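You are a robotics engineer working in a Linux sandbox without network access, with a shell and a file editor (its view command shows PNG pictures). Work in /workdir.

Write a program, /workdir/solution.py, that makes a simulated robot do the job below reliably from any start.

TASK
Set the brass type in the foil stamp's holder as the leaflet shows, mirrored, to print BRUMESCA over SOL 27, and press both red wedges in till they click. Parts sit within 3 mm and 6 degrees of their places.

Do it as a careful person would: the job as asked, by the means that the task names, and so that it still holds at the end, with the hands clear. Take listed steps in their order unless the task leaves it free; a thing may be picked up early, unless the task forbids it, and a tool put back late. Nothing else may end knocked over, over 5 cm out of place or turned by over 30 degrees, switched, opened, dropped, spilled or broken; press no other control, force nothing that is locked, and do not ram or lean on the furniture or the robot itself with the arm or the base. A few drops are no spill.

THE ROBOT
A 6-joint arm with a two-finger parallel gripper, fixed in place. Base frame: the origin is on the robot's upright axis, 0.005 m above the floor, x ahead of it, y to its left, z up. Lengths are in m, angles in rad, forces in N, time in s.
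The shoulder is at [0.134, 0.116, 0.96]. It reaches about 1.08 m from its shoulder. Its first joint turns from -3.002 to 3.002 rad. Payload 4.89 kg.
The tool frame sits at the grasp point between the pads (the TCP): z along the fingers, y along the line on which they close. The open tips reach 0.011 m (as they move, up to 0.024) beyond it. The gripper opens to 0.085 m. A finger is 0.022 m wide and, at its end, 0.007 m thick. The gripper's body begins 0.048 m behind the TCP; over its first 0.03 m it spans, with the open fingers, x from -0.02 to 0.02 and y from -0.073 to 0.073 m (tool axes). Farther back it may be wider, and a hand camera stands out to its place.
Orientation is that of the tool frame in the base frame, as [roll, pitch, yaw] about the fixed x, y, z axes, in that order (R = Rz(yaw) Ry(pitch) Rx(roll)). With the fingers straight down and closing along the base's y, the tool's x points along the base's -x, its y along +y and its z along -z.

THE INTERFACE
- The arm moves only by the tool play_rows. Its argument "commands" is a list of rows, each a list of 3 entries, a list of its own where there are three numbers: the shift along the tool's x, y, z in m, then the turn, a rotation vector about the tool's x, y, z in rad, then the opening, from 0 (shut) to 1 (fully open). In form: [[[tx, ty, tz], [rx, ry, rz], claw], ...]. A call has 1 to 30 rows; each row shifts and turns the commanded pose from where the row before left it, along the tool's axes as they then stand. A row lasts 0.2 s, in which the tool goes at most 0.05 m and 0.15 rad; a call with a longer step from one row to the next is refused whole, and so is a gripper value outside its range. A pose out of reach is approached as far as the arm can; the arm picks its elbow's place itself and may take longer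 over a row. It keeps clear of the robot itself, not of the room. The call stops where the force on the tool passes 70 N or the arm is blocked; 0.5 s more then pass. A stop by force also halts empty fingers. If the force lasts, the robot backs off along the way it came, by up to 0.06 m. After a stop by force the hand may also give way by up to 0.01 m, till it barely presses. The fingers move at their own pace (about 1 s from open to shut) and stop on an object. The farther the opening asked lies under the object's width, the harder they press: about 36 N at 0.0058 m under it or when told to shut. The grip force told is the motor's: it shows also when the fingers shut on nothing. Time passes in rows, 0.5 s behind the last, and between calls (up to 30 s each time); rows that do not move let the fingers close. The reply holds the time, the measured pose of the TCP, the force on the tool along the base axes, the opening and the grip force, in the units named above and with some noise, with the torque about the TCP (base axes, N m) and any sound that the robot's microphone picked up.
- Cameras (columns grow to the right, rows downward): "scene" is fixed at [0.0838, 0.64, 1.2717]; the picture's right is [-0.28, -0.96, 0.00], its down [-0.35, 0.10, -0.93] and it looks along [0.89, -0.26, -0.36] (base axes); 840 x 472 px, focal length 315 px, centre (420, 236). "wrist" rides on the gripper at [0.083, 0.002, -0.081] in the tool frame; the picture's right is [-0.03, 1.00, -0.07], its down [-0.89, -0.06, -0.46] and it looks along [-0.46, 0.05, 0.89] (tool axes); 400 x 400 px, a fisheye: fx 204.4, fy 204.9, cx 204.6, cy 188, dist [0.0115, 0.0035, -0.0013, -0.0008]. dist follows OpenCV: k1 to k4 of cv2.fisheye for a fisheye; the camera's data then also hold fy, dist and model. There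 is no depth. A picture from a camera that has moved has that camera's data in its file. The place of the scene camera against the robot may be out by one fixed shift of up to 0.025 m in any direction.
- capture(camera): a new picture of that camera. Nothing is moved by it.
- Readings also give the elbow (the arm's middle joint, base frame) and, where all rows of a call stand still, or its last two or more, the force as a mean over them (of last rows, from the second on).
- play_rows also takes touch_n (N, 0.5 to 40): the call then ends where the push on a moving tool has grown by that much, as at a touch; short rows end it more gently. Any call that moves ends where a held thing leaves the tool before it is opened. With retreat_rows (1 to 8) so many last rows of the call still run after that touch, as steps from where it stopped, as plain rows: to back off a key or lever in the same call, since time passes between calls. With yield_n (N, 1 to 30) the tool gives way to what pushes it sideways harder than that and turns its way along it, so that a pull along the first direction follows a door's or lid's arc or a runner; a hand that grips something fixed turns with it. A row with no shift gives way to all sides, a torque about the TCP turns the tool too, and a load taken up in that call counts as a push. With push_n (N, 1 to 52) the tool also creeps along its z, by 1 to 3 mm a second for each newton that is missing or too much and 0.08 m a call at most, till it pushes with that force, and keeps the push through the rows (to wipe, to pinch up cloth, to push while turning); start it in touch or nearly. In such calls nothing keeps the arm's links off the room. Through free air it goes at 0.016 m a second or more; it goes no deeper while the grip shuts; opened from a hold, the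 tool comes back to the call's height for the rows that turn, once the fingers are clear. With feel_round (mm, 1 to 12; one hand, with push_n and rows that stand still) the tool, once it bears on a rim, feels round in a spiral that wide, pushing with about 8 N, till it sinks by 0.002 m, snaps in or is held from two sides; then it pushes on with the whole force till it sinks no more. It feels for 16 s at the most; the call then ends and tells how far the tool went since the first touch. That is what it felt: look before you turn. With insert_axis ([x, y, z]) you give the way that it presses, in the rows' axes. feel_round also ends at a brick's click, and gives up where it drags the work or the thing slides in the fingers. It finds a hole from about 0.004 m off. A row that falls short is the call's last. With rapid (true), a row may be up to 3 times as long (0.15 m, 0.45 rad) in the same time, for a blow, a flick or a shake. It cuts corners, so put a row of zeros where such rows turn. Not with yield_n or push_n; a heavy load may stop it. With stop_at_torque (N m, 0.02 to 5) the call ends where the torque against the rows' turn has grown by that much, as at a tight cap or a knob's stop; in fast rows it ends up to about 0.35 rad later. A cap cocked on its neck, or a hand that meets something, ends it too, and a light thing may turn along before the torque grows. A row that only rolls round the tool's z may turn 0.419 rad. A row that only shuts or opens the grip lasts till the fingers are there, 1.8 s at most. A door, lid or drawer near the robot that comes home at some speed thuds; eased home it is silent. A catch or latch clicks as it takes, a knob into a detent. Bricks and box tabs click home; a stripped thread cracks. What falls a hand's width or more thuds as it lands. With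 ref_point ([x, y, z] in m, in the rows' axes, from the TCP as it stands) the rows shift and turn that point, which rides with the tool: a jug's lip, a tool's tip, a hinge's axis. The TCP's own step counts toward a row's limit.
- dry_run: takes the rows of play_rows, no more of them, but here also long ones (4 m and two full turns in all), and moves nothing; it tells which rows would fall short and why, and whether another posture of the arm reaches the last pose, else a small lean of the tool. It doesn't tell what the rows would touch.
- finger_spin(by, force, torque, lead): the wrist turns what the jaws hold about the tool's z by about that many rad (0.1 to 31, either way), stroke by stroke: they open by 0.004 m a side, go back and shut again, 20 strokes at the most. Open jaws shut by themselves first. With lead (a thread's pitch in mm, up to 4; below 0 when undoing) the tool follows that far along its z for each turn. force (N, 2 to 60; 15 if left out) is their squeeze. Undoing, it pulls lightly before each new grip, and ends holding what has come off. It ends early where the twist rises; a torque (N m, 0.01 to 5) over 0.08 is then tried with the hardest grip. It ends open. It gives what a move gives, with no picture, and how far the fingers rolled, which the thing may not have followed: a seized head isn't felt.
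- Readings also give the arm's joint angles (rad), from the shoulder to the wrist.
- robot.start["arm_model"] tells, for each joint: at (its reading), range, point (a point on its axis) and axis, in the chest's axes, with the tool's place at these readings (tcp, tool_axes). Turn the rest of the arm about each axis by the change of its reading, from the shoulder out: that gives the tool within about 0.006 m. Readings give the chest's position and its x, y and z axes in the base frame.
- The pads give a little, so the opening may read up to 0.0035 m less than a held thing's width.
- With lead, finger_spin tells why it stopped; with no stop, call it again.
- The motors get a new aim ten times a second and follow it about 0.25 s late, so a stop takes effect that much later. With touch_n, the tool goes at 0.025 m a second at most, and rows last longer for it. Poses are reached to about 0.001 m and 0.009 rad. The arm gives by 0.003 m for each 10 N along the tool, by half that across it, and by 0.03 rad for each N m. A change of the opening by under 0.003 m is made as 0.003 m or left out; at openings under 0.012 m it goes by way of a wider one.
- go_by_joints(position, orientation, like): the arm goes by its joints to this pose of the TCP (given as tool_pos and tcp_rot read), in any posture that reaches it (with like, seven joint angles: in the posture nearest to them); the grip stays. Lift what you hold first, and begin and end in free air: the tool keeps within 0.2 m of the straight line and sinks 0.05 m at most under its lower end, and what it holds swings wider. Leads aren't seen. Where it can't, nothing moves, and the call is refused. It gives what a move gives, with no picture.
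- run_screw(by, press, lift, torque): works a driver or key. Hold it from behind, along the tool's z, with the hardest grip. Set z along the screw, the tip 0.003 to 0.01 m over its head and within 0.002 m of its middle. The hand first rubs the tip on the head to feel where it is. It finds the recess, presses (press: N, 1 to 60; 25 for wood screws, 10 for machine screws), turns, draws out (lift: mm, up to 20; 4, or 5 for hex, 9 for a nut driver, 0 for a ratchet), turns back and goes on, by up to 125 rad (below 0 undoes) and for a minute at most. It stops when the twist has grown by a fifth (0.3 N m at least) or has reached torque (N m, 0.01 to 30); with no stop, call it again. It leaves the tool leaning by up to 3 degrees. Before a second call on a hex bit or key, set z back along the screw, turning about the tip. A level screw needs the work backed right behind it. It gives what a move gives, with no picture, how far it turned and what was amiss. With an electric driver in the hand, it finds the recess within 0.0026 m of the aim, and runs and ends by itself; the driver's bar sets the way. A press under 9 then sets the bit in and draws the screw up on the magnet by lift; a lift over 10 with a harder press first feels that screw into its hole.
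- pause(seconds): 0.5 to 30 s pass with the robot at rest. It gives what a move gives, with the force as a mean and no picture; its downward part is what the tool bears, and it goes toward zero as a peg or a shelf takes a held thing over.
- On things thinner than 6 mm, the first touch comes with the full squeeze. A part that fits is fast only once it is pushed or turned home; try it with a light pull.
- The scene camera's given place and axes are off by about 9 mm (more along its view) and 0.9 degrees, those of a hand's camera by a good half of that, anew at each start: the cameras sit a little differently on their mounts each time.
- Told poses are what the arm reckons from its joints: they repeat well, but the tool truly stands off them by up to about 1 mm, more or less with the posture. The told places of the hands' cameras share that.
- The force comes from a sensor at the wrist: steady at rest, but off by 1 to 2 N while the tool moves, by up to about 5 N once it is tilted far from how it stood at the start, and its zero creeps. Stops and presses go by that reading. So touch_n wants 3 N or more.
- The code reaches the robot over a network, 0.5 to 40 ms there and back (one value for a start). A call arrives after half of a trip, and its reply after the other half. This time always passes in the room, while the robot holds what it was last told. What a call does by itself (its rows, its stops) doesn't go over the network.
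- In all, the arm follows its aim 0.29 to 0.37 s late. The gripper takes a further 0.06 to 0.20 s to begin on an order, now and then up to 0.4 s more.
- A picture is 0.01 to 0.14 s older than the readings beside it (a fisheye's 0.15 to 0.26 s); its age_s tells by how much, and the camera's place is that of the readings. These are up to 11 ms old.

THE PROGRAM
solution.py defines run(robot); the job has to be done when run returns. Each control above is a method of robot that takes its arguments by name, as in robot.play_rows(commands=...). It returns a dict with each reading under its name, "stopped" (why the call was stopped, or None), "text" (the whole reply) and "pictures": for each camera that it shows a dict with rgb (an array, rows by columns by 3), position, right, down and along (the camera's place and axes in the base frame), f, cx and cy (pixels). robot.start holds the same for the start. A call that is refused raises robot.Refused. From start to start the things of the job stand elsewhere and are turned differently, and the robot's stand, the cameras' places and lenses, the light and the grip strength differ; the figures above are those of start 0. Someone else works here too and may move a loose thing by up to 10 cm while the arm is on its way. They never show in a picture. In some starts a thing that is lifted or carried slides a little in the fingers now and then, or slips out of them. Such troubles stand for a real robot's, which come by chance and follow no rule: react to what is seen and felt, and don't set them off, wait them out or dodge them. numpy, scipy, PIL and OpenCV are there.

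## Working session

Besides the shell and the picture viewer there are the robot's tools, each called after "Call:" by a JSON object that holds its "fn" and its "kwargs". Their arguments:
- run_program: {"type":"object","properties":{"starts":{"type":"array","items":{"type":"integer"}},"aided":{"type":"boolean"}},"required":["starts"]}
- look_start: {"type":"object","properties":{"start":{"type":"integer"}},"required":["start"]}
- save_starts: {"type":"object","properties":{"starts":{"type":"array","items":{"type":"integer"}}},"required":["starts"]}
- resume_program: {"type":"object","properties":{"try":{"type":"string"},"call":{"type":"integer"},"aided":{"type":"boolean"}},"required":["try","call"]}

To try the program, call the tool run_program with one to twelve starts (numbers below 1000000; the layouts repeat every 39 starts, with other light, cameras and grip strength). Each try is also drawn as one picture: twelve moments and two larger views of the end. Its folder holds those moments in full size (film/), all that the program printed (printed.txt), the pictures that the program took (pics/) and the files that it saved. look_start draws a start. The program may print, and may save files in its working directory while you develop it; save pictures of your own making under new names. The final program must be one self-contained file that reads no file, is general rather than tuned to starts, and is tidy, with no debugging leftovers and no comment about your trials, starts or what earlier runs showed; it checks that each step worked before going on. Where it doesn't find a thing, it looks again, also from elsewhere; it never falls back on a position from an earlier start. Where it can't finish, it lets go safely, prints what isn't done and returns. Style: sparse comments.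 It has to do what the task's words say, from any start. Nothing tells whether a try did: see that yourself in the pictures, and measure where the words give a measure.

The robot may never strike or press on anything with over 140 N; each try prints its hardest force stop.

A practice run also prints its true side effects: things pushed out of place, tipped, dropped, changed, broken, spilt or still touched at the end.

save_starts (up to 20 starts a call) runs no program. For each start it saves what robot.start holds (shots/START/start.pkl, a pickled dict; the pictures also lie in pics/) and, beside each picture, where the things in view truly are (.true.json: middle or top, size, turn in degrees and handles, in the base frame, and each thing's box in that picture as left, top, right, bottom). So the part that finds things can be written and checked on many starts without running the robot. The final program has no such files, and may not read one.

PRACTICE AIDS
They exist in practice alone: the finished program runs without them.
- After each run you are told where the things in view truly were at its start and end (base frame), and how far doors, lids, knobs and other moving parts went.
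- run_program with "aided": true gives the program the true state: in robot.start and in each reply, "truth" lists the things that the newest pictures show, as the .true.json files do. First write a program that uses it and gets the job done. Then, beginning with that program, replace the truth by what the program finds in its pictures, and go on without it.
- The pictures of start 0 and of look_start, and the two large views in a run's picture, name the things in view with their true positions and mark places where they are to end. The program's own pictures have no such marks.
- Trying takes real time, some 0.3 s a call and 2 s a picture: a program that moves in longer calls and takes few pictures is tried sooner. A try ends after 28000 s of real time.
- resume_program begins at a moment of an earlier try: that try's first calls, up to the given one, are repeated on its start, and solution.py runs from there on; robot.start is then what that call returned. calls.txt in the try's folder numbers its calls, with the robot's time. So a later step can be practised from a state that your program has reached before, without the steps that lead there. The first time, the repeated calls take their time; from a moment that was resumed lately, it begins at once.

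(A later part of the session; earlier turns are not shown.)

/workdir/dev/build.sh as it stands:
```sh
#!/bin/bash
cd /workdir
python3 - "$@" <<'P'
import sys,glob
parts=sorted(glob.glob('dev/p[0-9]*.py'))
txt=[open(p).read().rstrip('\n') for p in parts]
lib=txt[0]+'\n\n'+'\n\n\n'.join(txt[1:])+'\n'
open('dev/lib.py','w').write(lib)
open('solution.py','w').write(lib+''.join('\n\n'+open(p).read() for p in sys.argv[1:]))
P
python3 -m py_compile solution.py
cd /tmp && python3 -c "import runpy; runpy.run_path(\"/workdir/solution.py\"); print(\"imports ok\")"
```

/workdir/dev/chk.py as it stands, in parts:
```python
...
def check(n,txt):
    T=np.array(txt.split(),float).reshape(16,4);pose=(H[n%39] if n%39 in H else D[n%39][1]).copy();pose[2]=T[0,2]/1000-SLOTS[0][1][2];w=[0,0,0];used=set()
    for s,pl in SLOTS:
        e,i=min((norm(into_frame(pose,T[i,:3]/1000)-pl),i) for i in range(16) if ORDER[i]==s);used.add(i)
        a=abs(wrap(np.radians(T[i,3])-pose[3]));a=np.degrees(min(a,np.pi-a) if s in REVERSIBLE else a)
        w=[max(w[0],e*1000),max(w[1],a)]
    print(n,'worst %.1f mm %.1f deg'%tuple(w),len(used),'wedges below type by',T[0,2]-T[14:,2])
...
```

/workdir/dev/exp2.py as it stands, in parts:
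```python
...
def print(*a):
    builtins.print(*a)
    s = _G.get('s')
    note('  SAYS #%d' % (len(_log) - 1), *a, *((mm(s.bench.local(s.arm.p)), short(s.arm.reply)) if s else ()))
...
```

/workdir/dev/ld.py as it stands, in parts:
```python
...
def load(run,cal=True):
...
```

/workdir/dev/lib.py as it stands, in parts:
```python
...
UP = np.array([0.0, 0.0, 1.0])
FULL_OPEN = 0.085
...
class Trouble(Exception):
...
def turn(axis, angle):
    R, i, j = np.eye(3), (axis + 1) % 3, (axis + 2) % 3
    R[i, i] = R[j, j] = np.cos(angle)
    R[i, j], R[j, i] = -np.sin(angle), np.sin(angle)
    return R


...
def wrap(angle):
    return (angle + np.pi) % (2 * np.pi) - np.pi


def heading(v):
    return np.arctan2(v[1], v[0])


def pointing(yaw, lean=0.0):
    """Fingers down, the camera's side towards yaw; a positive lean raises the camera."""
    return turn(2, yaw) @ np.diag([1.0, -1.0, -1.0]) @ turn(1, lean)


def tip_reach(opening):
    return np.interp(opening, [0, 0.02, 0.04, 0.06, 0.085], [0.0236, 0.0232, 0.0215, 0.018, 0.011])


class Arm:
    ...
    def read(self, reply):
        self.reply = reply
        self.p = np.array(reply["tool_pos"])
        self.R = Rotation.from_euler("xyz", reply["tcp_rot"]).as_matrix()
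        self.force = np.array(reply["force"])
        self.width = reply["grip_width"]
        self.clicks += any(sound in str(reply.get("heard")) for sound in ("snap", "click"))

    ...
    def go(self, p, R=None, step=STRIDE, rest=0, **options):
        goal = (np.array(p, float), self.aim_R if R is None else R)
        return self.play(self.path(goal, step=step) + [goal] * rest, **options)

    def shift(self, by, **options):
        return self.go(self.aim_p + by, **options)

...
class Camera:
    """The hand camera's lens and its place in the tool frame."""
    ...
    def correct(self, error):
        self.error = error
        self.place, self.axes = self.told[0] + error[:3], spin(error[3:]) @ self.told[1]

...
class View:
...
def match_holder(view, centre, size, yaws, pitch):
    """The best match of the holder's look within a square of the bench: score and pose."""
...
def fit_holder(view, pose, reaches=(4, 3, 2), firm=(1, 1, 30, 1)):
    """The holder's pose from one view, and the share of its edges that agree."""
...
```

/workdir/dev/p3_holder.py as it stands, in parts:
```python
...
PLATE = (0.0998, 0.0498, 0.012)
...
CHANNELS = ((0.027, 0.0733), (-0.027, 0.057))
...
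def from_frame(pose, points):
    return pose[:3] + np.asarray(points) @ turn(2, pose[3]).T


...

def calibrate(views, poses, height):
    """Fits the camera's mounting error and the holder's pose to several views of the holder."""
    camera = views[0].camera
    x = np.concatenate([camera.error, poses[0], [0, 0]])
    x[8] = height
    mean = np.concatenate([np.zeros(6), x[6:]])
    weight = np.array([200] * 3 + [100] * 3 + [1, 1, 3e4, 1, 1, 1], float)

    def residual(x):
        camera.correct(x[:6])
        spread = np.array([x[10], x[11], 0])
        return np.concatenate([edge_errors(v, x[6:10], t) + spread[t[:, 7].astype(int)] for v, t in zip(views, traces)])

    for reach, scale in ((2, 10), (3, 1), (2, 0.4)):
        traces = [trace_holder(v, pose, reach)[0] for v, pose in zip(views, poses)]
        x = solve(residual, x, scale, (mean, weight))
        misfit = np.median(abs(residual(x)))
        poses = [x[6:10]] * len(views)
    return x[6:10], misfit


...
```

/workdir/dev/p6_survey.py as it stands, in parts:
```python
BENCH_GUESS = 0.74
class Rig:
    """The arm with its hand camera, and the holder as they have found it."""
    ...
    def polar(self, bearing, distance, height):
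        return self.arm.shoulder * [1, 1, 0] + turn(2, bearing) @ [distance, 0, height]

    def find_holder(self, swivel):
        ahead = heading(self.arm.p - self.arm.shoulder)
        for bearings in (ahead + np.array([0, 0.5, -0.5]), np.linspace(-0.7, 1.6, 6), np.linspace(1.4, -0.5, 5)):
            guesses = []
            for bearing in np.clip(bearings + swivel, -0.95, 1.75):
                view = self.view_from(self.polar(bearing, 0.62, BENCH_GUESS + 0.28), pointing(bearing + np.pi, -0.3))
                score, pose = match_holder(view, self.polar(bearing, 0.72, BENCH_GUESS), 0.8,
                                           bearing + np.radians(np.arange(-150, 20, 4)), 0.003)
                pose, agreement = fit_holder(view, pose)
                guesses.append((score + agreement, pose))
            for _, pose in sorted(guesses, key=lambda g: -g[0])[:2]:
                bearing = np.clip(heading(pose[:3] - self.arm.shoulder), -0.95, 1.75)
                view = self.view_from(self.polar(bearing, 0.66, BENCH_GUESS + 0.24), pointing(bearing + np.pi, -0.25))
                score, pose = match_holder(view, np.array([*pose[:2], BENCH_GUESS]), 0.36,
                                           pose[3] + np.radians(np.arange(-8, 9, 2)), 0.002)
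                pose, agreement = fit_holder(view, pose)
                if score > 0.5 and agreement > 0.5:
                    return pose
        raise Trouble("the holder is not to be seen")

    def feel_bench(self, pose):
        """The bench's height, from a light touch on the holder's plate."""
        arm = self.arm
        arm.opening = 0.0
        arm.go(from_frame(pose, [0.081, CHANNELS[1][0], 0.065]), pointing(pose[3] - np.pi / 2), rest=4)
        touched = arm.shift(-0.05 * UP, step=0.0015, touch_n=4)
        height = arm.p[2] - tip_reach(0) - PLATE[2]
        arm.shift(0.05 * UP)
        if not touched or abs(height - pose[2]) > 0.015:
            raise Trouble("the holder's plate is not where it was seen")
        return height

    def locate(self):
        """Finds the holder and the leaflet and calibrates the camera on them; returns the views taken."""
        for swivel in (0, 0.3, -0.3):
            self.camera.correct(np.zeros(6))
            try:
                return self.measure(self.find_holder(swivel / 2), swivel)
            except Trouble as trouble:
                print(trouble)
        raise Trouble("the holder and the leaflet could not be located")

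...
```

```bash
cd /workdir/dev && cat ld.py | head -30; cat > t165.py <<'P'
from ld import *
from multiprocessing import Pool
def one(f):
    L=pickle.load(open(f,'rb'))
    if not(isinstance(L[-1][0],str) and L[-1][0]=='result') or L[-1][1] is None: return None
    true,err=L[-1][1],L[-1][2]
    F=[l for l in L[1:-1] if 'find_holder' in l[0]]
    if len(F)!=4: return None
    cam=Camera(L[0][4],L[0][1],L[0][2]);V=[View(cam,l[4]['rgb'],l[1],l[2],l[3]) for l in F]
    out=[]
    for off in (-0.035,-0.025,0,0.025,0.035):
        G=true[2]+err[2]-off
        g=[]
        for v in V[:3]:
            b=heading(v.p-[0.134,0.116,0])
            s,p=match_holder(v,np.array([*(v.p+turn(2,b)@[0.1,0,0])[:2],G]),0.8,b+np.radians(np.arange(-150,20,4)),0.003)
            p,a=fit_holder(v,p);g.append((s+a,p))
        ok1=any(norm(p[:2]-true[:2])<0.06 and abs(wrap(p[3]-true[3]))<0.15 for _,p in sorted(g,key=lambda g:-g[0])[:2])
        row=[ok1]
        for rises in ((0,),(-0.02,0,0.02)):
            s,p=max((match_holder(V[3],np.array([*true[:2],G+r]),0.36,true[3]+0.017+np.radians(np.arange(-8,9,2)),0.002) for r in rises),key=lambda m:m[0])
            p,a=fit_holder(V[3],p)
            row+=[s>0.5 and a>0.5,s,a,abs(p[2]-true[2]-err[2])*1000]
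        out.append(row)
    return out
if __name__=='__main__':
    cv2.setNumThreads(1)
    fs={}
    for f in sorted(glob.glob('/workdir/runs/*/log.pkl')): fs.setdefault(f.split('start')[1],f)
    with Pool(6) as P: R=np.array([r for r in P.map(one,list(fs.values())[-48:]) if r],float)
    np.set_printoptions(precision=2,suppress=True,linewidth=200)
    print(len(R));print(R.mean(0));print(R.min(0)[:,[2,3,6,7]],R.max(0)[:,[4,8]])
P
nproc; time ../py t165.py
```

```text
import sys,glob,pickle; sys.path.insert(0,'/workdir/dev')
from lib import *
from util import mont
np.set_printoptions(suppress=True,linewidth=200,legacy='1.25')
def load(run,cal=True):
    L=pickle.load(open((glob.glob(f'/workdir/runs/{run}/log.pkl')+glob.glob(f'/workdir/runs/{run}*/log.pkl'))[0],'rb'))
    cam=Camera(L[0][4],L[0][1],L[0][2]);pose=None
    for l in L:
        if l[0]=='result':
            pose=l[1]
            if cal: cam.correct(l[2])
    V=[]
    for l in L:
        if l[0]!='result':
            v=View(cam,l[4]['rgb'],l[1],l[2],l[3]);v.tag=l[0];v.truth=l[5];v.pic=l[4];V.append(v)
    return V,pose
def u8(a): return np.clip(a,0,255).astype(np.uint8)
2
48
[[ 0.92  0.04  0.4   0.85  5.54  1.    0.65  0.93  1.39]
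 [ 1.    0.52  0.5   0.93  1.65  1.    0.77  0.93  1.39]
 [ 1.    1.    0.77  0.93  1.39  1.    0.77  0.93  1.39]
 [ 0.92  0.04  0.4   0.77  6.81  1.    0.72  0.93  1.39]
 [ 0.85  0.    0.35  0.42 19.25  0.73  0.54  0.92  1.42]]
[[0.31 0.22 0.51 0.64]
 [0.36 0.64 0.64 0.64]
 [0.61 0.64 0.61 0.64]
 [0.31 0.2  0.54 0.64]
 [0.28 0.18 0.33 0.64]] [[60.89  3.57]
 [13.03  3.58]
 [ 3.59  3.59]
 [30.59  3.6 ]
 [54.26  5.02]]
real	7m21.531s
user	13m58.692s
sys	0m27.416s
```

```bash
cd /workdir/dev && python3 - <<'P'
def sub(f,a,b):
    s=open(f).read();assert s.count(a)==1,(f,a,s.count(a));open(f,'w').write(s.replace(a,b))
sub('p3_holder.py','''def calibrate(views, poses, height):''','''def spot_holder(view, centre, size, yaws, pitch):
    """Match score, pose and edge agreement of the holder on a bench whose height is known only roughly."""
    matches = [match_holder(view, centre + rise * UP, size, yaws, pitch) for rise in (-0.022, 0, 0.022)]
    score, pose = max(matches, key=lambda match: match[0])
    return (score, *fit_holder(view, pose))


def calibrate(views, poses, height):''')
f='p6_survey.py'
sub(f,'''                score, pose = match_holder(view, self.polar(bearing, 0.72, BENCH_GUESS), 0.8,
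                                           bearing + np.radians(np.arange(-150, 20, 4)), 0.003)
                pose, agreement = fit_holder(view, pose)
''','''                score, pose, agreement = spot_holder(view, self.polar(bearing, 0.72, BENCH_GUESS), 0.8,
                                                     bearing + np.radians(np.arange(-150, 20, 4)), 0.003)
''')
sub(f,'''                score, pose = match_holder(view, np.array([*pose[:2], BENCH_GUESS]), 0.36,
                                           pose[3] + np.radians(np.arange(-8, 9, 2)), 0.002)
                pose, agreement = fit_holder(view, pose)
''','''                score, pose, agreement = spot_holder(view, np.array([*pose[:2], BENCH_GUESS]), 0.36,
                                                     pose[3] + np.radians(np.arange(-8, 9, 2)), 0.002)
''')
sub(f,'''        """The bench's height, from a light touch on the holder's plate."""
        arm = self.arm
        arm.opening = 0.0
        arm.go(from_frame(pose, [0.081, CHANNELS[1][0], 0.065]), pointing(pose[3] - np.pi / 2), rest=4)
        touched = arm.shift(-0.05 * UP, step=0.0015, touch_n=4)
        height = arm.p[2] - tip_reach(0) - PLATE[2]
        arm.shift(0.05 * UP)
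        if not touched or abs(height - pose[2]) > 0.015:
            raise Trouble("the holder's plate is not where it was seen")
        return height
''','''        """The bench's height, from a light touch on each end of the holder's plate."""
        arm, heights = self.arm, []
        arm.opening = 0.0
        for end in (0.081, -0.081):
            arm.go(from_frame(pose, [end, CHANNELS[1][0], 0.078]), pointing(pose[3] - np.pi / 2), rest=4)
            if arm.shift(-0.065 * UP, step=0.0022, touch_n=4):
                heights.append(arm.p[2] - tip_reach(0) - PLATE[2])
            arm.shift(0.05 * UP)
        if len(heights) < 2 or np.ptp(heights) > 0.002:
            raise Trouble("the holder's plate is not where it was seen")
        return np.mean(heights)
''')
sub(f,'''            self.camera.correct(np.zeros(6))
            try:''','''            self.arm.opening = FULL_OPEN
            self.camera.correct(np.zeros(6))
            try:''')
P
cat > exp12.py <<'E'
def run(robot):
    play = robot.play_rows
    def logged(**k):
        r = play(**k)
        if "touch_n" in k:
            print(round(r["tool_pos"][2] - 0.0356, 4), r["force"], str(r["stopped"])[:18])
        return r
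    robot.play_rows = logged
    cal = calibrate
    def c(*a):
        r = cal(*a)
        print("cal", np.round(r[0], 4), round(r[1], 2), np.round(a[0][0].camera.error * 1000, 1))
        return r
    globals()["calibrate"] = c
    rig = Rig(robot)
    try:
        rig.locate()
    except Trouble as t:
        print(t)
E
./build.sh dev/exp12.py
```

```text
imports ok
```

Call:
{"fn": "save_starts", "kwargs": {"starts": [219,220,221,222,223,224,225,226,227,228,229,230,231,232,233,234,235,236,237,238]}}

```text
shots/219: start.pkl, pics/000_scene.true.json, pics/000_wrist.true.json
shots/220: start.pkl, pics/000_scene.true.json, pics/000_wrist.true.json
shots/221: start.pkl, pics/000_scene.true.json, pics/000_wrist.true.json
shots/222: start.pkl, pics/000_scene.true.json, pics/000_wrist.true.json
shots/223: start.pkl, pics/000_scene.true.json, pics/000_wrist.true.json
shots/224: start.pkl, pics/000_scene.true.json, pics/000_wrist.true.json
shots/225: start.pkl, pics/000_scene.true.json, pics/000_wrist.true.json
shots/226: start.pkl, pics/000_scene.true.json, pics/000_wrist.true.json
shots/227: start.pkl, pics/000_scene.true.json, pics/000_wrist.true.json
shots/228: start.pkl, pics/000_scene.true.json, pics/000_wrist.true.json
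shots/229: start.pkl, pics/000_scene.true.json, pics/000_wrist.true.json
shots/230: start.pkl, pics/000_scene.true.json, pics/000_wrist.true.json
shots/231: start.pkl, pics/000_scene.true.json, pics/000_wrist.true.json
shots/232: start.pkl, pics/000_scene.true.json, pics/000_wrist.true.json
shots/233: start.pkl, pics/000_scene.true.json, pics/000_wrist.true.json
shots/234: start.pkl, pics/000_scene.true.json, pics/000_wrist.true.json
shots/235: start.pkl, pics/000_scene.true.json, pics/000_wrist.true.json
shots/236: start.pkl, pics/000_scene.true.json, pics/000_wrist.true.json
shots/237: start.pkl, pics/000_scene.true.json, pics/000_wrist.true.json
shots/238: start.pkl, pics/000_scene.true.json, pics/000_wrist.true.json
```

Call:
{"fn": "save_starts", "kwargs": {"starts": [239,240,241,242,243,244,245,246,247,248,249,250,251,252,253,254,255,256,257,258]}}

```text
shots/239: start.pkl, pics/000_scene.true.json, pics/000_wrist.true.json
shots/240: start.pkl, pics/000_scene.true.json, pics/000_wrist.true.json
shots/241: start.pkl, pics/000_scene.true.json, pics/000_wrist.true.json
shots/242: start.pkl, pics/000_scene.true.json, pics/000_wrist.true.json
shots/243: start.pkl, pics/000_scene.true.json, pics/000_wrist.true.json
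shots/244: start.pkl, pics/000_scene.true.json, pics/000_wrist.true.json
shots/245: start.pkl, pics/000_scene.true.json, pics/000_wrist.true.json
shots/246: start.pkl, pics/000_scene.true.json, pics/000_wrist.true.json
shots/247: start.pkl, pics/000_scene.true.json, pics/000_wrist.true.json
shots/248: start.pkl, pics/000_scene.true.json, pics/000_wrist.true.json
shots/249: start.pkl, pics/000_scene.true.json, pics/000_wrist.true.json
shots/250: start.pkl, pics/000_scene.true.json, pics/000_wrist.true.json
shots/251: start.pkl, pics/000_scene.true.json, pics/000_wrist.true.json
shots/252: start.pkl, pics/000_scene.true.json, pics/000_wrist.true.json
shots/253: start.pkl, pics/000_scene.true.json, pics/000_wrist.true.json
shots/254: start.pkl, pics/000_scene.true.json, pics/000_wrist.true.json
shots/255: start.pkl, pics/000_scene.true.json, pics/000_wrist.true.json
shots/256: start.pkl, pics/000_scene.true.json, pics/000_wrist.true.json
shots/257: start.pkl, pics/000_scene.true.json, pics/000_wrist.true.json
shots/258: start.pkl, pics/000_scene.true.json, pics/000_wrist.true.json
```

Call:
{"fn": "save_starts", "kwargs": {"starts": [259,260,261,262,263,264,265,266,267,268,269,270,271,272,273,274,275,276,277,278]}}

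```text
shots/259: start.pkl, pics/000_scene.true.json, pics/000_wrist.true.json
shots/260: start.pkl, pics/000_scene.true.json, pics/000_wrist.true.json
shots/261: start.pkl, pics/000_scene.true.json, pics/000_wrist.true.json
shots/262: start.pkl, pics/000_scene.true.json, pics/000_wrist.true.json
shots/263: start.pkl, pics/000_scene.true.json, pics/000_wrist.true.json
shots/264: start.pkl, pics/000_scene.true.json, pics/000_wrist.true.json
shots/265: start.pkl, pics/000_scene.true.json, pics/000_wrist.true.json
shots/266: start.pkl, pics/000_scene.true.json, pics/000_wrist.true.json
shots/267: start.pkl, pics/000_scene.true.json, pics/000_wrist.true.json
shots/268: start.pkl, pics/000_scene.true.json, pics/000_wrist.true.json
shots/269: start.pkl, pics/000_scene.true.json, pics/000_wrist.true.json
shots/270: start.pkl, pics/000_scene.true.json, pics/000_wrist.true.json
shots/271: start.pkl, pics/000_scene.true.json, pics/000_wrist.true.json
shots/272: start.pkl, pics/000_scene.true.json, pics/000_wrist.true.json
shots/273: start.pkl, pics/000_scene.true.json, pics/000_wrist.true.json
shots/274: start.pkl, pics/000_scene.true.json, pics/000_wrist.true.json
shots/275: start.pkl, pics/000_scene.true.json, pics/000_wrist.true.json
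shots/276: start.pkl, pics/000_scene.true.json, pics/000_wrist.true.json
shots/277: start.pkl, pics/000_scene.true.json, pics/000_wrist.true.json
shots/278: start.pkl, pics/000_scene.true.json, pics/000_wrist.true.json
```

Call:
{"fn": "save_starts", "kwargs": {"starts": [279,280,281,282,283,284,285,286,287,288,289,290,291,292,293,294,295,296,297,298]}}

```text
shots/279: start.pkl, pics/000_scene.true.json, pics/000_wrist.true.json
shots/280: start.pkl, pics/000_scene.true.json, pics/000_wrist.true.json
shots/281: start.pkl, pics/000_scene.true.json, pics/000_wrist.true.json
shots/282: start.pkl, pics/000_scene.true.json, pics/000_wrist.true.json
shots/283: start.pkl, pics/000_scene.true.json, pics/000_wrist.true.json
shots/284: start.pkl, pics/000_scene.true.json, pics/000_wrist.true.json
shots/285: start.pkl, pics/000_scene.true.json, pics/000_wrist.true.json
shots/286: start.pkl, pics/000_scene.true.json, pics/000_wrist.true.json
shots/287: start.pkl, pics/000_scene.true.json, pics/000_wrist.true.json
shots/288: start.pkl, pics/000_scene.true.json, pics/000_wrist.true.json
shots/289: start.pkl, pics/000_scene.true.json, pics/000_wrist.true.json
shots/290: start.pkl, pics/000_scene.true.json, pics/000_wrist.true.json
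shots/291: start.pkl, pics/000_scene.true.json, pics/000_wrist.true.json
shots/292: start.pkl, pics/000_scene.true.json, pics/000_wrist.true.json
shots/293: start.pkl, pics/000_scene.true.json, pics/000_wrist.true.json
shots/294: start.pkl, pics/000_scene.true.json, pics/000_wrist.true.json
shots/295: start.pkl, pics/000_scene.true.json, pics/000_wrist.true.json
shots/296: start.pkl, pics/000_scene.true.json, pics/000_wrist.true.json
shots/297: start.pkl, pics/000_scene.true.json, pics/000_wrist.true.json
shots/298: start.pkl, pics/000_scene.true.json, pics/000_wrist.true.json
```

Call:
{"fn": "save_starts", "kwargs": {"starts": [299,300,301,302,303,304,305,306,307,308,309,310,311,312,313,314,315,316,317,318]}}

```text
shots/299: start.pkl, pics/000_scene.true.json, pics/000_wrist.true.json
shots/300: start.pkl, pics/000_scene.true.json, pics/000_wrist.true.json
shots/301: start.pkl, pics/000_scene.true.json, pics/000_wrist.true.json
shots/302: start.pkl, pics/000_scene.true.json, pics/000_wrist.true.json
shots/303: start.pkl, pics/000_scene.true.json, pics/000_wrist.true.json
shots/304: start.pkl, pics/000_scene.true.json, pics/000_wrist.true.json
shots/305: start.pkl, pics/000_scene.true.json, pics/000_wrist.true.json
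shots/306: start.pkl, pics/000_scene.true.json, pics/000_wrist.true.json
shots/307: start.pkl, pics/000_scene.true.json, pics/000_wrist.true.json
shots/308: start.pkl, pics/000_scene.true.json, pics/000_wrist.true.json
shots/309: start.pkl, pics/000_scene.true.json, pics/000_wrist.true.json
shots/310: start.pkl, pics/000_scene.true.json, pics/000_wrist.true.json
shots/311: start.pkl, pics/000_scene.true.json, pics/000_wrist.true.json
shots/312: start.pkl, pics/000_scene.true.json, pics/000_wrist.true.json
shots/313: start.pkl, pics/000_scene.true.json, pics/000_wrist.true.json
shots/314: start.pkl, pics/000_scene.true.json, pics/000_wrist.true.json
shots/315: start.pkl, pics/000_scene.true.json, pics/000_wrist.true.json
shots/316: start.pkl, pics/000_scene.true.json, pics/000_wrist.true.json
shots/317: start.pkl, pics/000_scene.true.json, pics/000_wrist.true.json
shots/318: start.pkl, pics/000_scene.true.json, pics/000_wrist.true.json
```

Call:
{"fn": "save_starts", "kwargs": {"starts": [319,320,321,322,323,324,325,326,327,328,329,330,331,332,333,334,335,336,337,338]}}

```text
shots/319: start.pkl, pics/000_scene.true.json, pics/000_wrist.true.json
shots/320: start.pkl, pics/000_scene.true.json, pics/000_wrist.true.json
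shots/321: start.pkl, pics/000_scene.true.json, pics/000_wrist.true.json
shots/322: start.pkl, pics/000_scene.true.json, pics/000_wrist.true.json
shots/323: start.pkl, pics/000_scene.true.json, pics/000_wrist.true.json
shots/324: start.pkl, pics/000_scene.true.json, pics/000_wrist.true.json
shots/325: start.pkl, pics/000_scene.true.json, pics/000_wrist.true.json
shots/326: start.pkl, pics/000_scene.true.json, pics/000_wrist.true.json
shots/327: start.pkl, pics/000_scene.true.json, pics/000_wrist.true.json
shots/328: start.pkl, pics/000_scene.true.json, pics/000_wrist.true.json
shots/329: start.pkl, pics/000_scene.true.json, pics/000_wrist.true.json
shots/330: start.pkl, pics/000_scene.true.json, pics/000_wrist.true.json
shots/331: start.pkl, pics/000_scene.true.json, pics/000_wrist.true.json
shots/332: start.pkl, pics/000_scene.true.json, pics/000_wrist.true.json
shots/333: start.pkl, pics/000_scene.true.json, pics/000_wrist.true.json
shots/334: start.pkl, pics/000_scene.true.json, pics/000_wrist.true.json
shots/335: start.pkl, pics/000_scene.true.json, pics/000_wrist.true.json
shots/336: start.pkl, pics/000_scene.true.json, pics/000_wrist.true.json
shots/337: start.pkl, pics/000_scene.true.json, pics/000_wrist.true.json
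shots/338: start.pkl, pics/000_scene.true.json, pics/000_wrist.true.json
```

```bash
cd /workdir/dev && ../py scan.py 2>/dev/null; ../py - <<'P'
import pickle,json,numpy as np
S=pickle.load(open('scan.pkl','rb'))
o=[]
for s in S:
    z=[t['centre'][2] for c in('scene','wrist') for t in json.load(open(f"/workdir/shots/{s['n']}/pics/000_{c}.true.json"))['things'] if t['name'].startswith('letter')]
    if z and np.isfinite(s['along']): o.append((round(float((np.median(z)-0.752)*1000+0.9*s['along']),1),s['n']))
o.sort();print('apparent',o[:5],o[-5:])
P
```

```text
183 corr 0.9479276050681787 sd [5.54731962 5.61602584] [-17.6]
along 165:-17.60 29:-15.79 292:-15.60 5:-13.80 ... 228:9.64 331:15.03 273:19.48 223:19.64
noise 282:0.47 281:0.67 303:0.75 330:0.75 ... 253:2.79 209:2.81 31:3.06 12:3.11
sharp 290:1.40 248:1.40 20:1.43 17:1.43 ... 250:1.99 200:2.00 213:2.09 253:2.12
bright 35:179.00 212:179.67 37:179.67 14:181.33 ... 294:255.00 312:255.00 318:255.00 48:255.00
rg 33:0.94 324:0.94 236:0.94 314:0.94 ... 306:1.15 206:1.15 279:1.16 8:1.29
gb 217:0.92 297:0.94 36:0.95 114:0.95 ... 25:1.17 26:1.18 202:1.18 8:1.21
sat 1:0.00 114:0.00 14:0.00 19:0.00 ... 292:0.36 301:0.40 282:0.45 8:0.47
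cx 276:73.50 213:73.90 16:73.90 253:74.10 ... 35:84.90 258:85.20 324:86.10 319:86.26
cy 35:-6.52 269:-5.91 264:-5.82 212:-5.80 ... 290:6.20 301:6.29 165:6.58 326:6.65
cz 284:-81.00 235:-80.90 299:-80.90 0:-80.83 ... 223:-73.80 31:-73.80 202:-73.65 114:-72.44
tilt 222:20.36 252:20.58 300:20.73 16:20.74 ... 30:30.32 267:30.33 306:30.36 214:30.42
yaw 284:-4.01 317:-4.01 297:-3.93 277:-3.92 ... 316:3.77 25:3.85 309:3.88 273:3.98
f 204:182.40 276:182.60 315:182.70 298:183.20 ... 290:213.20 13:214.10 308:214.60 244:218.50
apparent [(-19.3, 35), (-18.8, 22), (-18.2, 299), (-17.9, 247), (-16.8, 165)] [(13.5, 214), (13.5, 273), (15.7, 320), (16.5, 331), (24.7, 223)]
```

Call:
{"fn": "run_program", "kwargs": {"starts": [165,223], "aided": true}}

```text
start 165: the program ran to its end; ended at 50 s after 26 calls; force stops 0; side effects: none; picture: runs/066_start165/film.png
truly, at the start (base frame, m): letter b slug middle [0.58, 0.474, 0.751], turned 4.0 degrees; letter r slug middle [0.111, 0.575, 0.751], turned 24.0 degrees; letter u slug middle [0.479, 0.485, 0.751], turned 114.0 degrees; letter m slug middle [0.17, 0.732, 0.751], turned -8.0 degrees; letter e slug middle [0.614, 0.441, 0.751], turned 166.0 degrees; letter s slug middle [0.518, 0.386, 0.751], turned 91.0 degrees; letter c slug middle [0.273, 0.614, 0.751], turned 69.0 degrees; letter a slug middle [0.514, 0.444, 0.751], turned 104.0 degrees; letter s slug middle [0.796, 0.417, 0.751], turned 127.0 degrees; letter o slug middle [0.491, 0.662, 0.751], turned 83.0 degrees; letter l slug middle [0.443, 0.448, 0.751], turned -19.0 degrees; blank slug middle [0.368, 0.522, 0.748], turned -15.0 degrees; figure two slug middle [0.69, 0.404, 0.751], turned 105.0 degrees; figure seven slug middle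 [0.656, 0.436, 0.751], turned -97.0 degrees; locking wedge middle [0.359, 0.444, 0.747], turned 46.0 degrees; locking wedge middle [0.773, 0.74, 0.747], turned -120.0 degrees
truly, at the end (base frame, m): letter b slug middle [0.58, 0.474, 0.751], turned 4.0 degrees; letter r slug middle [0.111, 0.575, 0.751], turned 24.0 degrees; letter u slug middle [0.479, 0.485, 0.751], turned 114.0 degrees; letter m slug middle [0.17, 0.732, 0.751], turned -8.0 degrees; letter e slug middle [0.614, 0.441, 0.751], turned 166.0 degrees; letter s slug middle [0.518, 0.386, 0.751], turned 91.0 degrees; letter c slug middle [0.273, 0.614, 0.751], turned 69.0 degrees; letter a slug middle [0.514, 0.444, 0.751], turned 104.0 degrees; letter s slug middle [0.796, 0.417, 0.751], turned 127.0 degrees; letter o slug middle [0.491, 0.662, 0.751], turned 83.0 degrees; letter l slug middle [0.443, 0.448, 0.751], turned -19.0 degrees; blank slug middle [0.368, 0.522, 0.748], turned -15.0 degrees; figure two slug middle [0.69, 0.404, 0.751], turned 105.0 degrees; figure seven slug middle [0.656, 0.436, 0.751], turned -97.0 degrees; locking wedge middle [0.359, 0.444, 0.747], turned 46.0 degrees; locking wedge middle [0.773, 0.74, 0.747], turned -120.0 degrees
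cal [ 0.4989  0.5632  0.7213 -0.1154] 0.2 [ 6.8 -5.6  0.3 -5.9 -3.4  1.8]
0.739 [0.0, 0.2, 0.6] stopped in row 13:
0.739 [0.1, 0.1, 0.7] stopped in row 14:
cal [ 0.499   0.5632  0.739  -0.1157] 0.19 [  6.8  -5.7 -17.3  -6.4  -3.4   2.1]

start 223: the program ran to its end; ended at 57 s after 26 calls; force stops 0; side effects: none; picture: runs/066_start223/film.png
truly, at the start (base frame, m): letter b slug middle [0.43, 0.395, 0.759], turned 53.0 degrees; letter r slug middle [0.955, 0.123, 0.759], turned -136.0 degrees; letter u slug middle [0.375, 0.494, 0.759], turned 92.0 degrees; letter m slug middle [0.608, 0.241, 0.759], turned -116.0 degrees; letter e slug middle [0.636, 0.178, 0.759], turned 93.0 degrees; letter s slug middle [0.253, 0.462, 0.759], turned -25.0 degrees; letter c slug middle [0.594, 0.204, 0.759], turned -110.0 degrees; letter a slug middle [0.795, 0.042, 0.759], turned -72.0 degrees; letter s slug middle [0.542, 0.136, 0.759], turned 38.0 degrees; letter o slug middle [0.791, -0.013, 0.759], turned -106.0 degrees; letter l slug middle [0.895, 0.187, 0.759], turned -23.0 degrees; blank slug middle [0.53, 0.371, 0.757], turned -13.0 degrees; figure two slug middle [0.516, 0.601, 0.759], turned -13.0 degrees; figure seven slug middle [0.394, 0.335, 0.759], turned -45.0 degrees; locking wedge middle [0.491, 0.322, 0.755], turned -97.0 degrees; locking wedge middle [0.702, 0.015, 0.755], turned -111.0 degrees
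truly, at the end (base frame, m): letter b slug middle [0.43, 0.395, 0.759], turned 53.0 degrees; letter r slug middle [0.955, 0.123, 0.759], turned -136.0 degrees; letter u slug middle [0.375, 0.494, 0.759], turned 92.0 degrees; letter m slug middle [0.608, 0.241, 0.759], turned -116.0 degrees; letter e slug middle [0.636, 0.178, 0.759], turned 93.0 degrees; letter s slug middle [0.253, 0.462, 0.759], turned -25.0 degrees; letter c slug middle [0.594, 0.204, 0.759], turned -110.0 degrees; letter a slug middle [0.795, 0.042, 0.759], turned -72.0 degrees; letter s slug middle [0.542, 0.136, 0.759], turned 38.0 degrees; letter o slug middle [0.791, -0.013, 0.759], turned -106.0 degrees; letter l slug middle [0.895, 0.187, 0.759], turned -23.0 degrees; blank slug middle [0.53, 0.371, 0.757], turned -13.0 degrees; figure two slug middle [0.516, 0.601, 0.759], turned -13.0 degrees; figure seven slug middle [0.394, 0.335, 0.759], turned -45.0 degrees; locking wedge middle [0.491, 0.322, 0.755], turned -97.0 degrees; locking wedge middle [0.702, 0.015, 0.755], turned -111.0 degrees
cal [ 0.6495  0.2903  0.7621 -0.7273] 0.22 [-11.2   1.3   0.3 -14.4  -4.3   1.8]
0.7476 [0.9, 0.5, 0.4] stopped in row 28:
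0.7475 [0.5, -0.1, 0.4] stopped in row 28:
cal [ 0.6495  0.2903  0.7476 -0.7278] 0.23 [-11.3   1.4  14.8 -14.2  -3.8   2.3]
```

```bash
cd /workdir && sed -i 's/CHANNELS\[1\]\[0\], 0.078\]/CHANNELS[1][0], 0.076]/; s/arm.shift(-0.065 \* UP, step=0.0022, touch_n=4)/arm.shift(-0.071 * UP, step=0.0024, touch_n=4)/' dev/p6_survey.py && dev/build.sh && cp solution.py dev/final_v4.py && diff dev/final_v3.py solution.py | grep '^>' | cut -c1-130 | tail -14
```

```text
imports ok
>                 score, pose, agreement = spot_holder(view, self.polar(bearing, 0.72, BENCH_GUESS), 0.8,
>                                                      bearing + np.radians(np.arange(-150, 20, 4)), 0.003)
>                 score, pose, agreement = spot_holder(view, np.array([*pose[:2], BENCH_GUESS]), 0.36,
>                                                      pose[3] + np.radians(np.arange(-8, 9, 2)), 0.002)
>         """The bench's height, from a light touch on each end of the holder's plate."""
>         arm, heights = self.arm, []
>         for end in (0.081, -0.081):
>             arm.go(from_frame(pose, [end, CHANNELS[1][0], 0.076]), pointing(pose[3] - np.pi / 2), rest=4)
>             if arm.shift(-0.071 * UP, step=0.0024, touch_n=4):
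>                 heights.append(arm.p[2] - tip_reach(0) - PLATE[2])
>             arm.shift(0.05 * UP)
>         if len(heights) < 2 or np.ptp(heights) > 0.002:
>         return np.mean(heights)
>             self.arm.opening = FULL_OPEN
```

Call:
{"fn": "run_program", "kwargs": {"starts": [165,223,273,331,292]}}

```text
start 165: the program ran to its end; ended at 883 s after 445 calls; force stops 0; side effects: none; picture: runs/067_start165/film.png
truly, at the start (base frame, m): letter b slug middle [0.58, 0.474, 0.751], turned 4.0 degrees; letter r slug middle [0.111, 0.575, 0.751], turned 24.0 degrees; letter u slug middle [0.479, 0.485, 0.751], turned 114.0 degrees; letter m slug middle [0.17, 0.732, 0.751], turned -8.0 degrees; letter e slug middle [0.614, 0.441, 0.751], turned 166.0 degrees; letter s slug middle [0.518, 0.386, 0.751], turned 91.0 degrees; letter c slug middle [0.273, 0.614, 0.751], turned 69.0 degrees; letter a slug middle [0.514, 0.444, 0.751], turned 104.0 degrees; letter s slug middle [0.796, 0.417, 0.751], turned 127.0 degrees; letter o slug middle [0.491, 0.662, 0.751], turned 83.0 degrees; letter l slug middle [0.443, 0.448, 0.751], turned -19.0 degrees; blank slug middle [0.368, 0.522, 0.748], turned -15.0 degrees; figure two slug middle [0.69, 0.404, 0.751], turned 105.0 degrees; figure seven slug middle [0.656, 0.436, 0.751], turned -97.0 degrees; locking wedge middle [0.359, 0.444, 0.747], turned 46.0 degrees; locking wedge middle [0.773, 0.74, 0.747], turned -120.0 degrees
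truly, at the end (base frame, m): letter b slug middle [0.567, 0.581, 0.763], turned -7.0 degrees; letter r slug middle [0.551, 0.583, 0.763], turned -7.0 degrees; letter u slug middle [0.535, 0.585, 0.763], turned -7.0 degrees; letter m slug middle [0.52, 0.588, 0.763], turned -7.0 degrees; letter e slug middle [0.504, 0.59, 0.763], turned -8.0 degrees; letter s slug middle [0.488, 0.591, 0.763], turned 173.0 degrees; letter c slug middle [0.471, 0.593, 0.763], turned -7.0 degrees; letter a slug middle [0.455, 0.595, 0.763], turned -7.0 degrees; letter s slug middle [0.545, 0.53, 0.763], turned -7.0 degrees; letter o slug middle [0.529, 0.532, 0.763], turned 173.0 degrees; letter l slug middle [0.512, 0.533, 0.763], turned -7.0 degrees; blank slug middle [0.496, 0.536, 0.76], turned -7.0 degrees; figure two slug middle [0.48, 0.538, 0.763], turned -7.0 degrees; figure seven slug middle [0.464, 0.54, 0.763], turned -7.0 degrees; locking wedge middle [0.438, 0.597, 0.761], turned 173.0 degrees; locking wedge middle [0.448, 0.541, 0.761], turned -7.0 degrees
wedge: the hand cannot get at it
Both lines are set and locked.

start 223: the program ran to its end; ended at 771 s after 419 calls; force stops 0; side effects: none; picture: runs/067_start223/film.png
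truly, at the start (base frame, m): letter b slug middle [0.43, 0.395, 0.759], turned 53.0 degrees; letter r slug middle [0.955, 0.123, 0.759], turned -136.0 degrees; letter u slug middle [0.375, 0.494, 0.759], turned 92.0 degrees; letter m slug middle [0.608, 0.241, 0.759], turned -116.0 degrees; letter e slug middle [0.636, 0.178, 0.759], turned 93.0 degrees; letter s slug middle [0.253, 0.462, 0.759], turned -25.0 degrees; letter c slug middle [0.594, 0.204, 0.759], turned -110.0 degrees; letter a slug middle [0.795, 0.042, 0.759], turned -72.0 degrees; letter s slug middle [0.542, 0.136, 0.759], turned 38.0 degrees; letter o slug middle [0.791, -0.013, 0.759], turned -106.0 degrees; letter l slug middle [0.895, 0.187, 0.759], turned -23.0 degrees; blank slug middle [0.53, 0.371, 0.757], turned -13.0 degrees; figure two slug middle [0.516, 0.601, 0.759], turned -13.0 degrees; figure seven slug middle [0.394, 0.335, 0.759], turned -45.0 degrees; locking wedge middle [0.491, 0.322, 0.755], turned -97.0 degrees; locking wedge middle [0.702, 0.015, 0.755], turned -111.0 degrees
truly, at the end (base frame, m): letter b slug middle [0.716, 0.267, 0.771], turned -41.0 degrees; letter r slug middle [0.704, 0.278, 0.771], turned -41.0 degrees; letter u slug middle [0.692, 0.289, 0.771], turned -41.0 degrees; letter m slug middle [0.68, 0.299, 0.771], turned -41.0 degrees; letter e slug middle [0.668, 0.309, 0.771], turned -41.0 degrees; letter s slug middle [0.669, 0.237, 0.771], turned 139.0 degrees; letter c slug middle [0.644, 0.331, 0.771], turned -42.0 degrees; letter a slug middle [0.631, 0.343, 0.771], turned -42.0 degrees; letter s slug middle [0.656, 0.321, 0.771], turned 138.0 degrees; letter o slug middle [0.657, 0.248, 0.771], turned -41.0 degrees; letter l slug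 middle [0.644, 0.258, 0.771], turned -41.0 degrees; blank slug middle [0.633, 0.269, 0.769], turned 139.0 degrees; figure two slug middle [0.62, 0.28, 0.771], turned -41.0 degrees; figure seven slug middle [0.607, 0.291, 0.771], turned -42.0 degrees; locking wedge middle [0.619, 0.353, 0.77], turned -42.0 degrees; locking wedge middle [0.595, 0.302, 0.77], turned -42.0 degrees
E: it is no longer where it was seen
Both lines are set and locked.

start 273: the program ran to its end; ended at 829 s after 425 calls; force stops 0; side effects: none; picture: runs/067_start273/film.png
truly, at the start (base frame, m): letter b slug middle [0.659, 0.498, 0.748], turned -79.0 degrees; letter r slug middle [0.779, 0.152, 0.748], turned 126.0 degrees; letter u slug middle [0.925, 0.108, 0.748], turned 38.0 degrees; letter m slug middle [0.583, 0.739, 0.748], turned 81.0 degrees; letter e slug middle [0.707, 0.324, 0.748], turned -140.0 degrees; letter s slug middle [0.556, 0.578, 0.748], turned 165.0 degrees; letter c slug middle [0.786, 0.468, 0.748], turned 113.0 degrees; letter a slug middle [0.735, 0.193, 0.748], turned -157.0 degrees; letter s slug middle [1.069, 0.314, 0.748], turned 113.0 degrees; letter o slug middle [0.909, 0.238, 0.748], turned 138.0 degrees; letter l slug middle [0.479, 0.595, 0.748], turned -162.0 degrees; blank slug middle [1.013, 0.151, 0.745], turned -25.0 degrees; figure two slug middle [0.768, 0.293, 0.748], turned -144.0 degrees; figure seven slug middle [0.954, 0.182, 0.748], turned 100.0 degrees; locking wedge middle [0.666, 0.271, 0.744], turned -130.0 degrees; locking wedge middle [0.876, 0.281, 0.744], turned 133.0 degrees
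truly, at the end (base frame, m): letter b slug middle [0.829, 0.377, 0.76], turned -34.0 degrees; letter r slug middle [0.816, 0.386, 0.76], turned -34.0 degrees; letter u slug middle [0.801, 0.395, 0.76], turned -34.0 degrees; letter m slug middle [0.789, 0.404, 0.76], turned -34.0 degrees; letter e slug middle [0.775, 0.413, 0.76], turned -34.0 degrees; letter s slug middle [0.785, 0.341, 0.76], turned -34.0 degrees; letter c slug middle [0.748, 0.431, 0.76], turned -34.0 degrees; letter a slug middle [0.735, 0.44, 0.76], turned -34.0 degrees; letter s slug middle [0.762, 0.422, 0.76], turned -34.0 degrees; letter o slug middle [0.772, 0.35, 0.76], turned -34.0 degrees; letter l slug middle [0.758, 0.359, 0.76], turned -34.0 degrees; blank slug middle [0.745, 0.368, 0.757], turned 146.0 degrees; figure two slug middle [0.731, 0.377, 0.76], turned -34.0 degrees; figure seven slug middle [0.717, 0.386, 0.76], turned -34.0 degrees; locking wedge middle [0.721, 0.449, 0.759], turned -34.0 degrees; locking wedge middle [0.704, 0.396, 0.759], turned -34.0 degrees
Both lines are set and locked.

start 331: the program ran to its end; ended at 768 s after 408 calls; force stops 0; side effects: none; picture: runs/067_start331/film.png
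truly, at the start (base frame, m): letter b slug middle [0.792, 0.154, 0.755], turned 163.0 degrees; letter r slug middle [0.821, 0.241, 0.755], turned -14.0 degrees; letter u slug middle [0.737, 0.358, 0.755], turned 129.0 degrees; letter m slug middle [0.378, 0.483, 0.755], turned -161.0 degrees; letter e slug middle [0.624, 0.222, 0.755], turned -116.0 degrees; letter s slug middle [0.506, 0.549, 0.755], turned 70.0 degrees; letter c slug middle [0.228, 0.502, 0.755], turned -167.0 degrees; letter a slug middle [0.684, 0.238, 0.755], turned 27.0 degrees; letter s slug middle [0.312, 0.377, 0.755], turned -29.0 degrees; letter o slug middle [0.502, 0.248, 0.755], turned 176.0 degrees; letter l slug middle [0.444, 0.366, 0.755], turned -150.0 degrees; blank slug middle [0.548, 0.272, 0.752], turned 95.0 degrees; figure two slug middle [0.653, 0.269, 0.755], turned 97.0 degrees; figure seven slug middle [0.209, 0.466, 0.755], turned 72.0 degrees; locking wedge middle [0.312, 0.566, 0.751], turned -136.0 degrees; locking wedge middle [0.694, 0.395, 0.751], turned -5.0 degrees
truly, at the end (base frame, m): letter b slug middle [0.659, 0.374, 0.767], turned -35.0 degrees; letter r slug middle [0.646, 0.383, 0.767], turned -35.0 degrees; letter u slug middle [0.633, 0.392, 0.767], turned -35.0 degrees; letter m slug middle [0.619, 0.402, 0.767], turned -35.0 degrees; letter e slug middle [0.606, 0.411, 0.767], turned -35.0 degrees; letter s slug middle [0.614, 0.339, 0.767], turned 145.0 degrees; letter c slug middle [0.579, 0.43, 0.767], turned -35.0 degrees; letter a slug middle [0.566, 0.44, 0.767], turned -35.0 degrees; letter s slug middle [0.592, 0.42, 0.767], turned 145.0 degrees; letter o slug middle [0.601, 0.348, 0.767], turned -35.0 degrees; letter l slug middle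 [0.588, 0.358, 0.767], turned -35.0 degrees; blank slug middle [0.575, 0.367, 0.764], turned 145.0 degrees; figure two slug middle [0.561, 0.376, 0.767], turned -35.0 degrees; figure seven slug middle [0.548, 0.386, 0.767], turned -35.0 degrees; locking wedge middle [0.534, 0.395, 0.766], turned -35.0 degrees; locking wedge middle [0.552, 0.449, 0.766], turned -35.0 degrees
M: the fingers did not close on it squarely
Both lines are set and locked.

start 292: the program ran to its end; ended at 834 s after 457 calls; force stops 0; side effects: none; picture: runs/067_start292/film.png
truly, at the start (base frame, m): letter b slug middle [0.792, 0.154, 0.751], turned 163.0 degrees; letter r slug middle [0.821, 0.241, 0.751], turned -14.0 degrees; letter u slug middle [0.737, 0.358, 0.751], turned 129.0 degrees; letter m slug middle [0.378, 0.483, 0.751], turned -161.0 degrees; letter e slug middle [0.624, 0.222, 0.751], turned -116.0 degrees; letter s slug middle [0.506, 0.549, 0.751], turned 70.0 degrees; letter c slug middle [0.228, 0.502, 0.751], turned -167.0 degrees; letter a slug middle [0.684, 0.238, 0.751], turned 27.0 degrees; letter s slug middle [0.312, 0.377, 0.751], turned -29.0 degrees; letter o slug middle [0.502, 0.248, 0.751], turned 176.0 degrees; letter l slug middle [0.444, 0.366, 0.751], turned -150.0 degrees; blank slug middle [0.548, 0.272, 0.748], turned 95.0 degrees; figure two slug middle [0.653, 0.269, 0.751], turned 97.0 degrees; figure seven slug middle [0.209, 0.466, 0.751], turned 72.0 degrees; locking wedge middle [0.312, 0.566, 0.747], turned -136.0 degrees; locking wedge middle [0.694, 0.395, 0.747], turned -5.0 degrees
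truly, at the end (base frame, m): letter b slug middle [0.659, 0.374, 0.763], turned -35.0 degrees; letter r slug middle [0.645, 0.383, 0.763], turned -36.0 degrees; letter u slug middle [0.632, 0.393, 0.763], turned -35.0 degrees; letter m slug middle [0.619, 0.402, 0.763], turned -36.0 degrees; letter e slug middle [0.606, 0.411, 0.763], turned -36.0 degrees; letter s slug middle [0.614, 0.339, 0.763], turned 144.0 degrees; letter c slug middle [0.579, 0.43, 0.763], turned -36.0 degrees; letter a slug middle [0.566, 0.44, 0.763], turned -36.0 degrees; letter s slug middle [0.593, 0.421, 0.763], turned 144.0 degrees; letter o slug middle [0.601, 0.348, 0.763], turned -36.0 degrees; letter l slug middle [0.588, 0.357, 0.763], turned -36.0 degrees; blank slug middle [0.575, 0.367, 0.76], turned 144.0 degrees; figure two slug middle [0.561, 0.376, 0.763], turned -36.0 degrees; figure seven slug middle [0.547, 0.386, 0.763], turned -36.0 degrees; locking wedge middle [0.534, 0.395, 0.762], turned -36.0 degrees; locking wedge middle [0.552, 0.449, 0.762], turned -36.0 degrees
S: it did not lift
A: it did not lift
Both lines are set and locked.
```

```bash
cd /workdir; grep -l "cannot get at it" runs/*/printed.txt | tr '\n' ' '; cd dev; ../py - <<'P'
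from chk import *
R={
165:"567 581 763 -7 551 583 763 -7 535 585 763 -7 520 588 763 -7 504 590 763 -8 488 591 763 173 471 593 763 -7 455 595 763 -7 545 530 763 -7 529 532 763 173 512 533 763 -7 496 536 760 -7 480 538 763 -7 464 540 763 -7 438 597 761 173 448 541 761 -7",
223:"716 267 771 -41 704 278 771 -41 692 289 771 -41 680 299 771 -41 668 309 771 -41 669 237 771 139 644 331 771 -42 631 343 771 -42 656 321 771 138 657 248 771 -41 644 258 771 -41 633 269 769 139 620 280 771 -41 607 291 771 -42 619 353 770 -42 595 302 770 -42",
273:"829 377 760 -34 816 386 760 -34 801 395 760 -34 789 404 760 -34 775 413 760 -34 785 341 760 -34 748 431 760 -34 735 440 760 -34 762 422 760 -34 772 350 760 -34 758 359 760 -34 745 368 757 146 731 377 760 -34 717 386 760 -34 721 449 759 -34 704 396 759 -34",
331:"659 374 767 -35 646 383 767 -35 633 392 767 -35 619 402 767 -35 606 411 767 -35 614 339 767 145 579 430 767 -35 566 440 767 -35 592 420 767 145 601 348 767 -35 588 358 767 -35 575 367 764 145 561 376 767 -35 548 386 767 -35 534 395 766 -35 552 449 766 -35",
292:"659 374 763 -35 645 383 763 -36 632 393 763 -35 619 402 763 -36 606 411 763 -36 614 339 763 144 579 430 763 -36 566 440 763 -36 593 421 763 144 601 348 763 -36 588 357 763 -36 575 367 760 144 561 376 763 -36 547 386 763 -36 534 395 762 -36 552 449 762 -36"}
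for n,t in R.items(): check(n,t)
P
```

```text
runs/018_start9/printed.txt runs/047_start133/printed.txt runs/067_start165/printed.txt 165 worst 1.8 mm 1.2 deg 16 wedges below type by [2. 2.]
223 worst 1.3 mm 0.6 deg 16 wedges below type by [1. 1.]
273 worst 1.2 mm 0.1 deg 16 wedges below type by [1. 1.]
331 worst 1.7 mm 0.3 deg 16 wedges below type by [1. 1.]
292 worst 1.7 mm 0.7 deg 16 wedges below type by [1. 1.]
```

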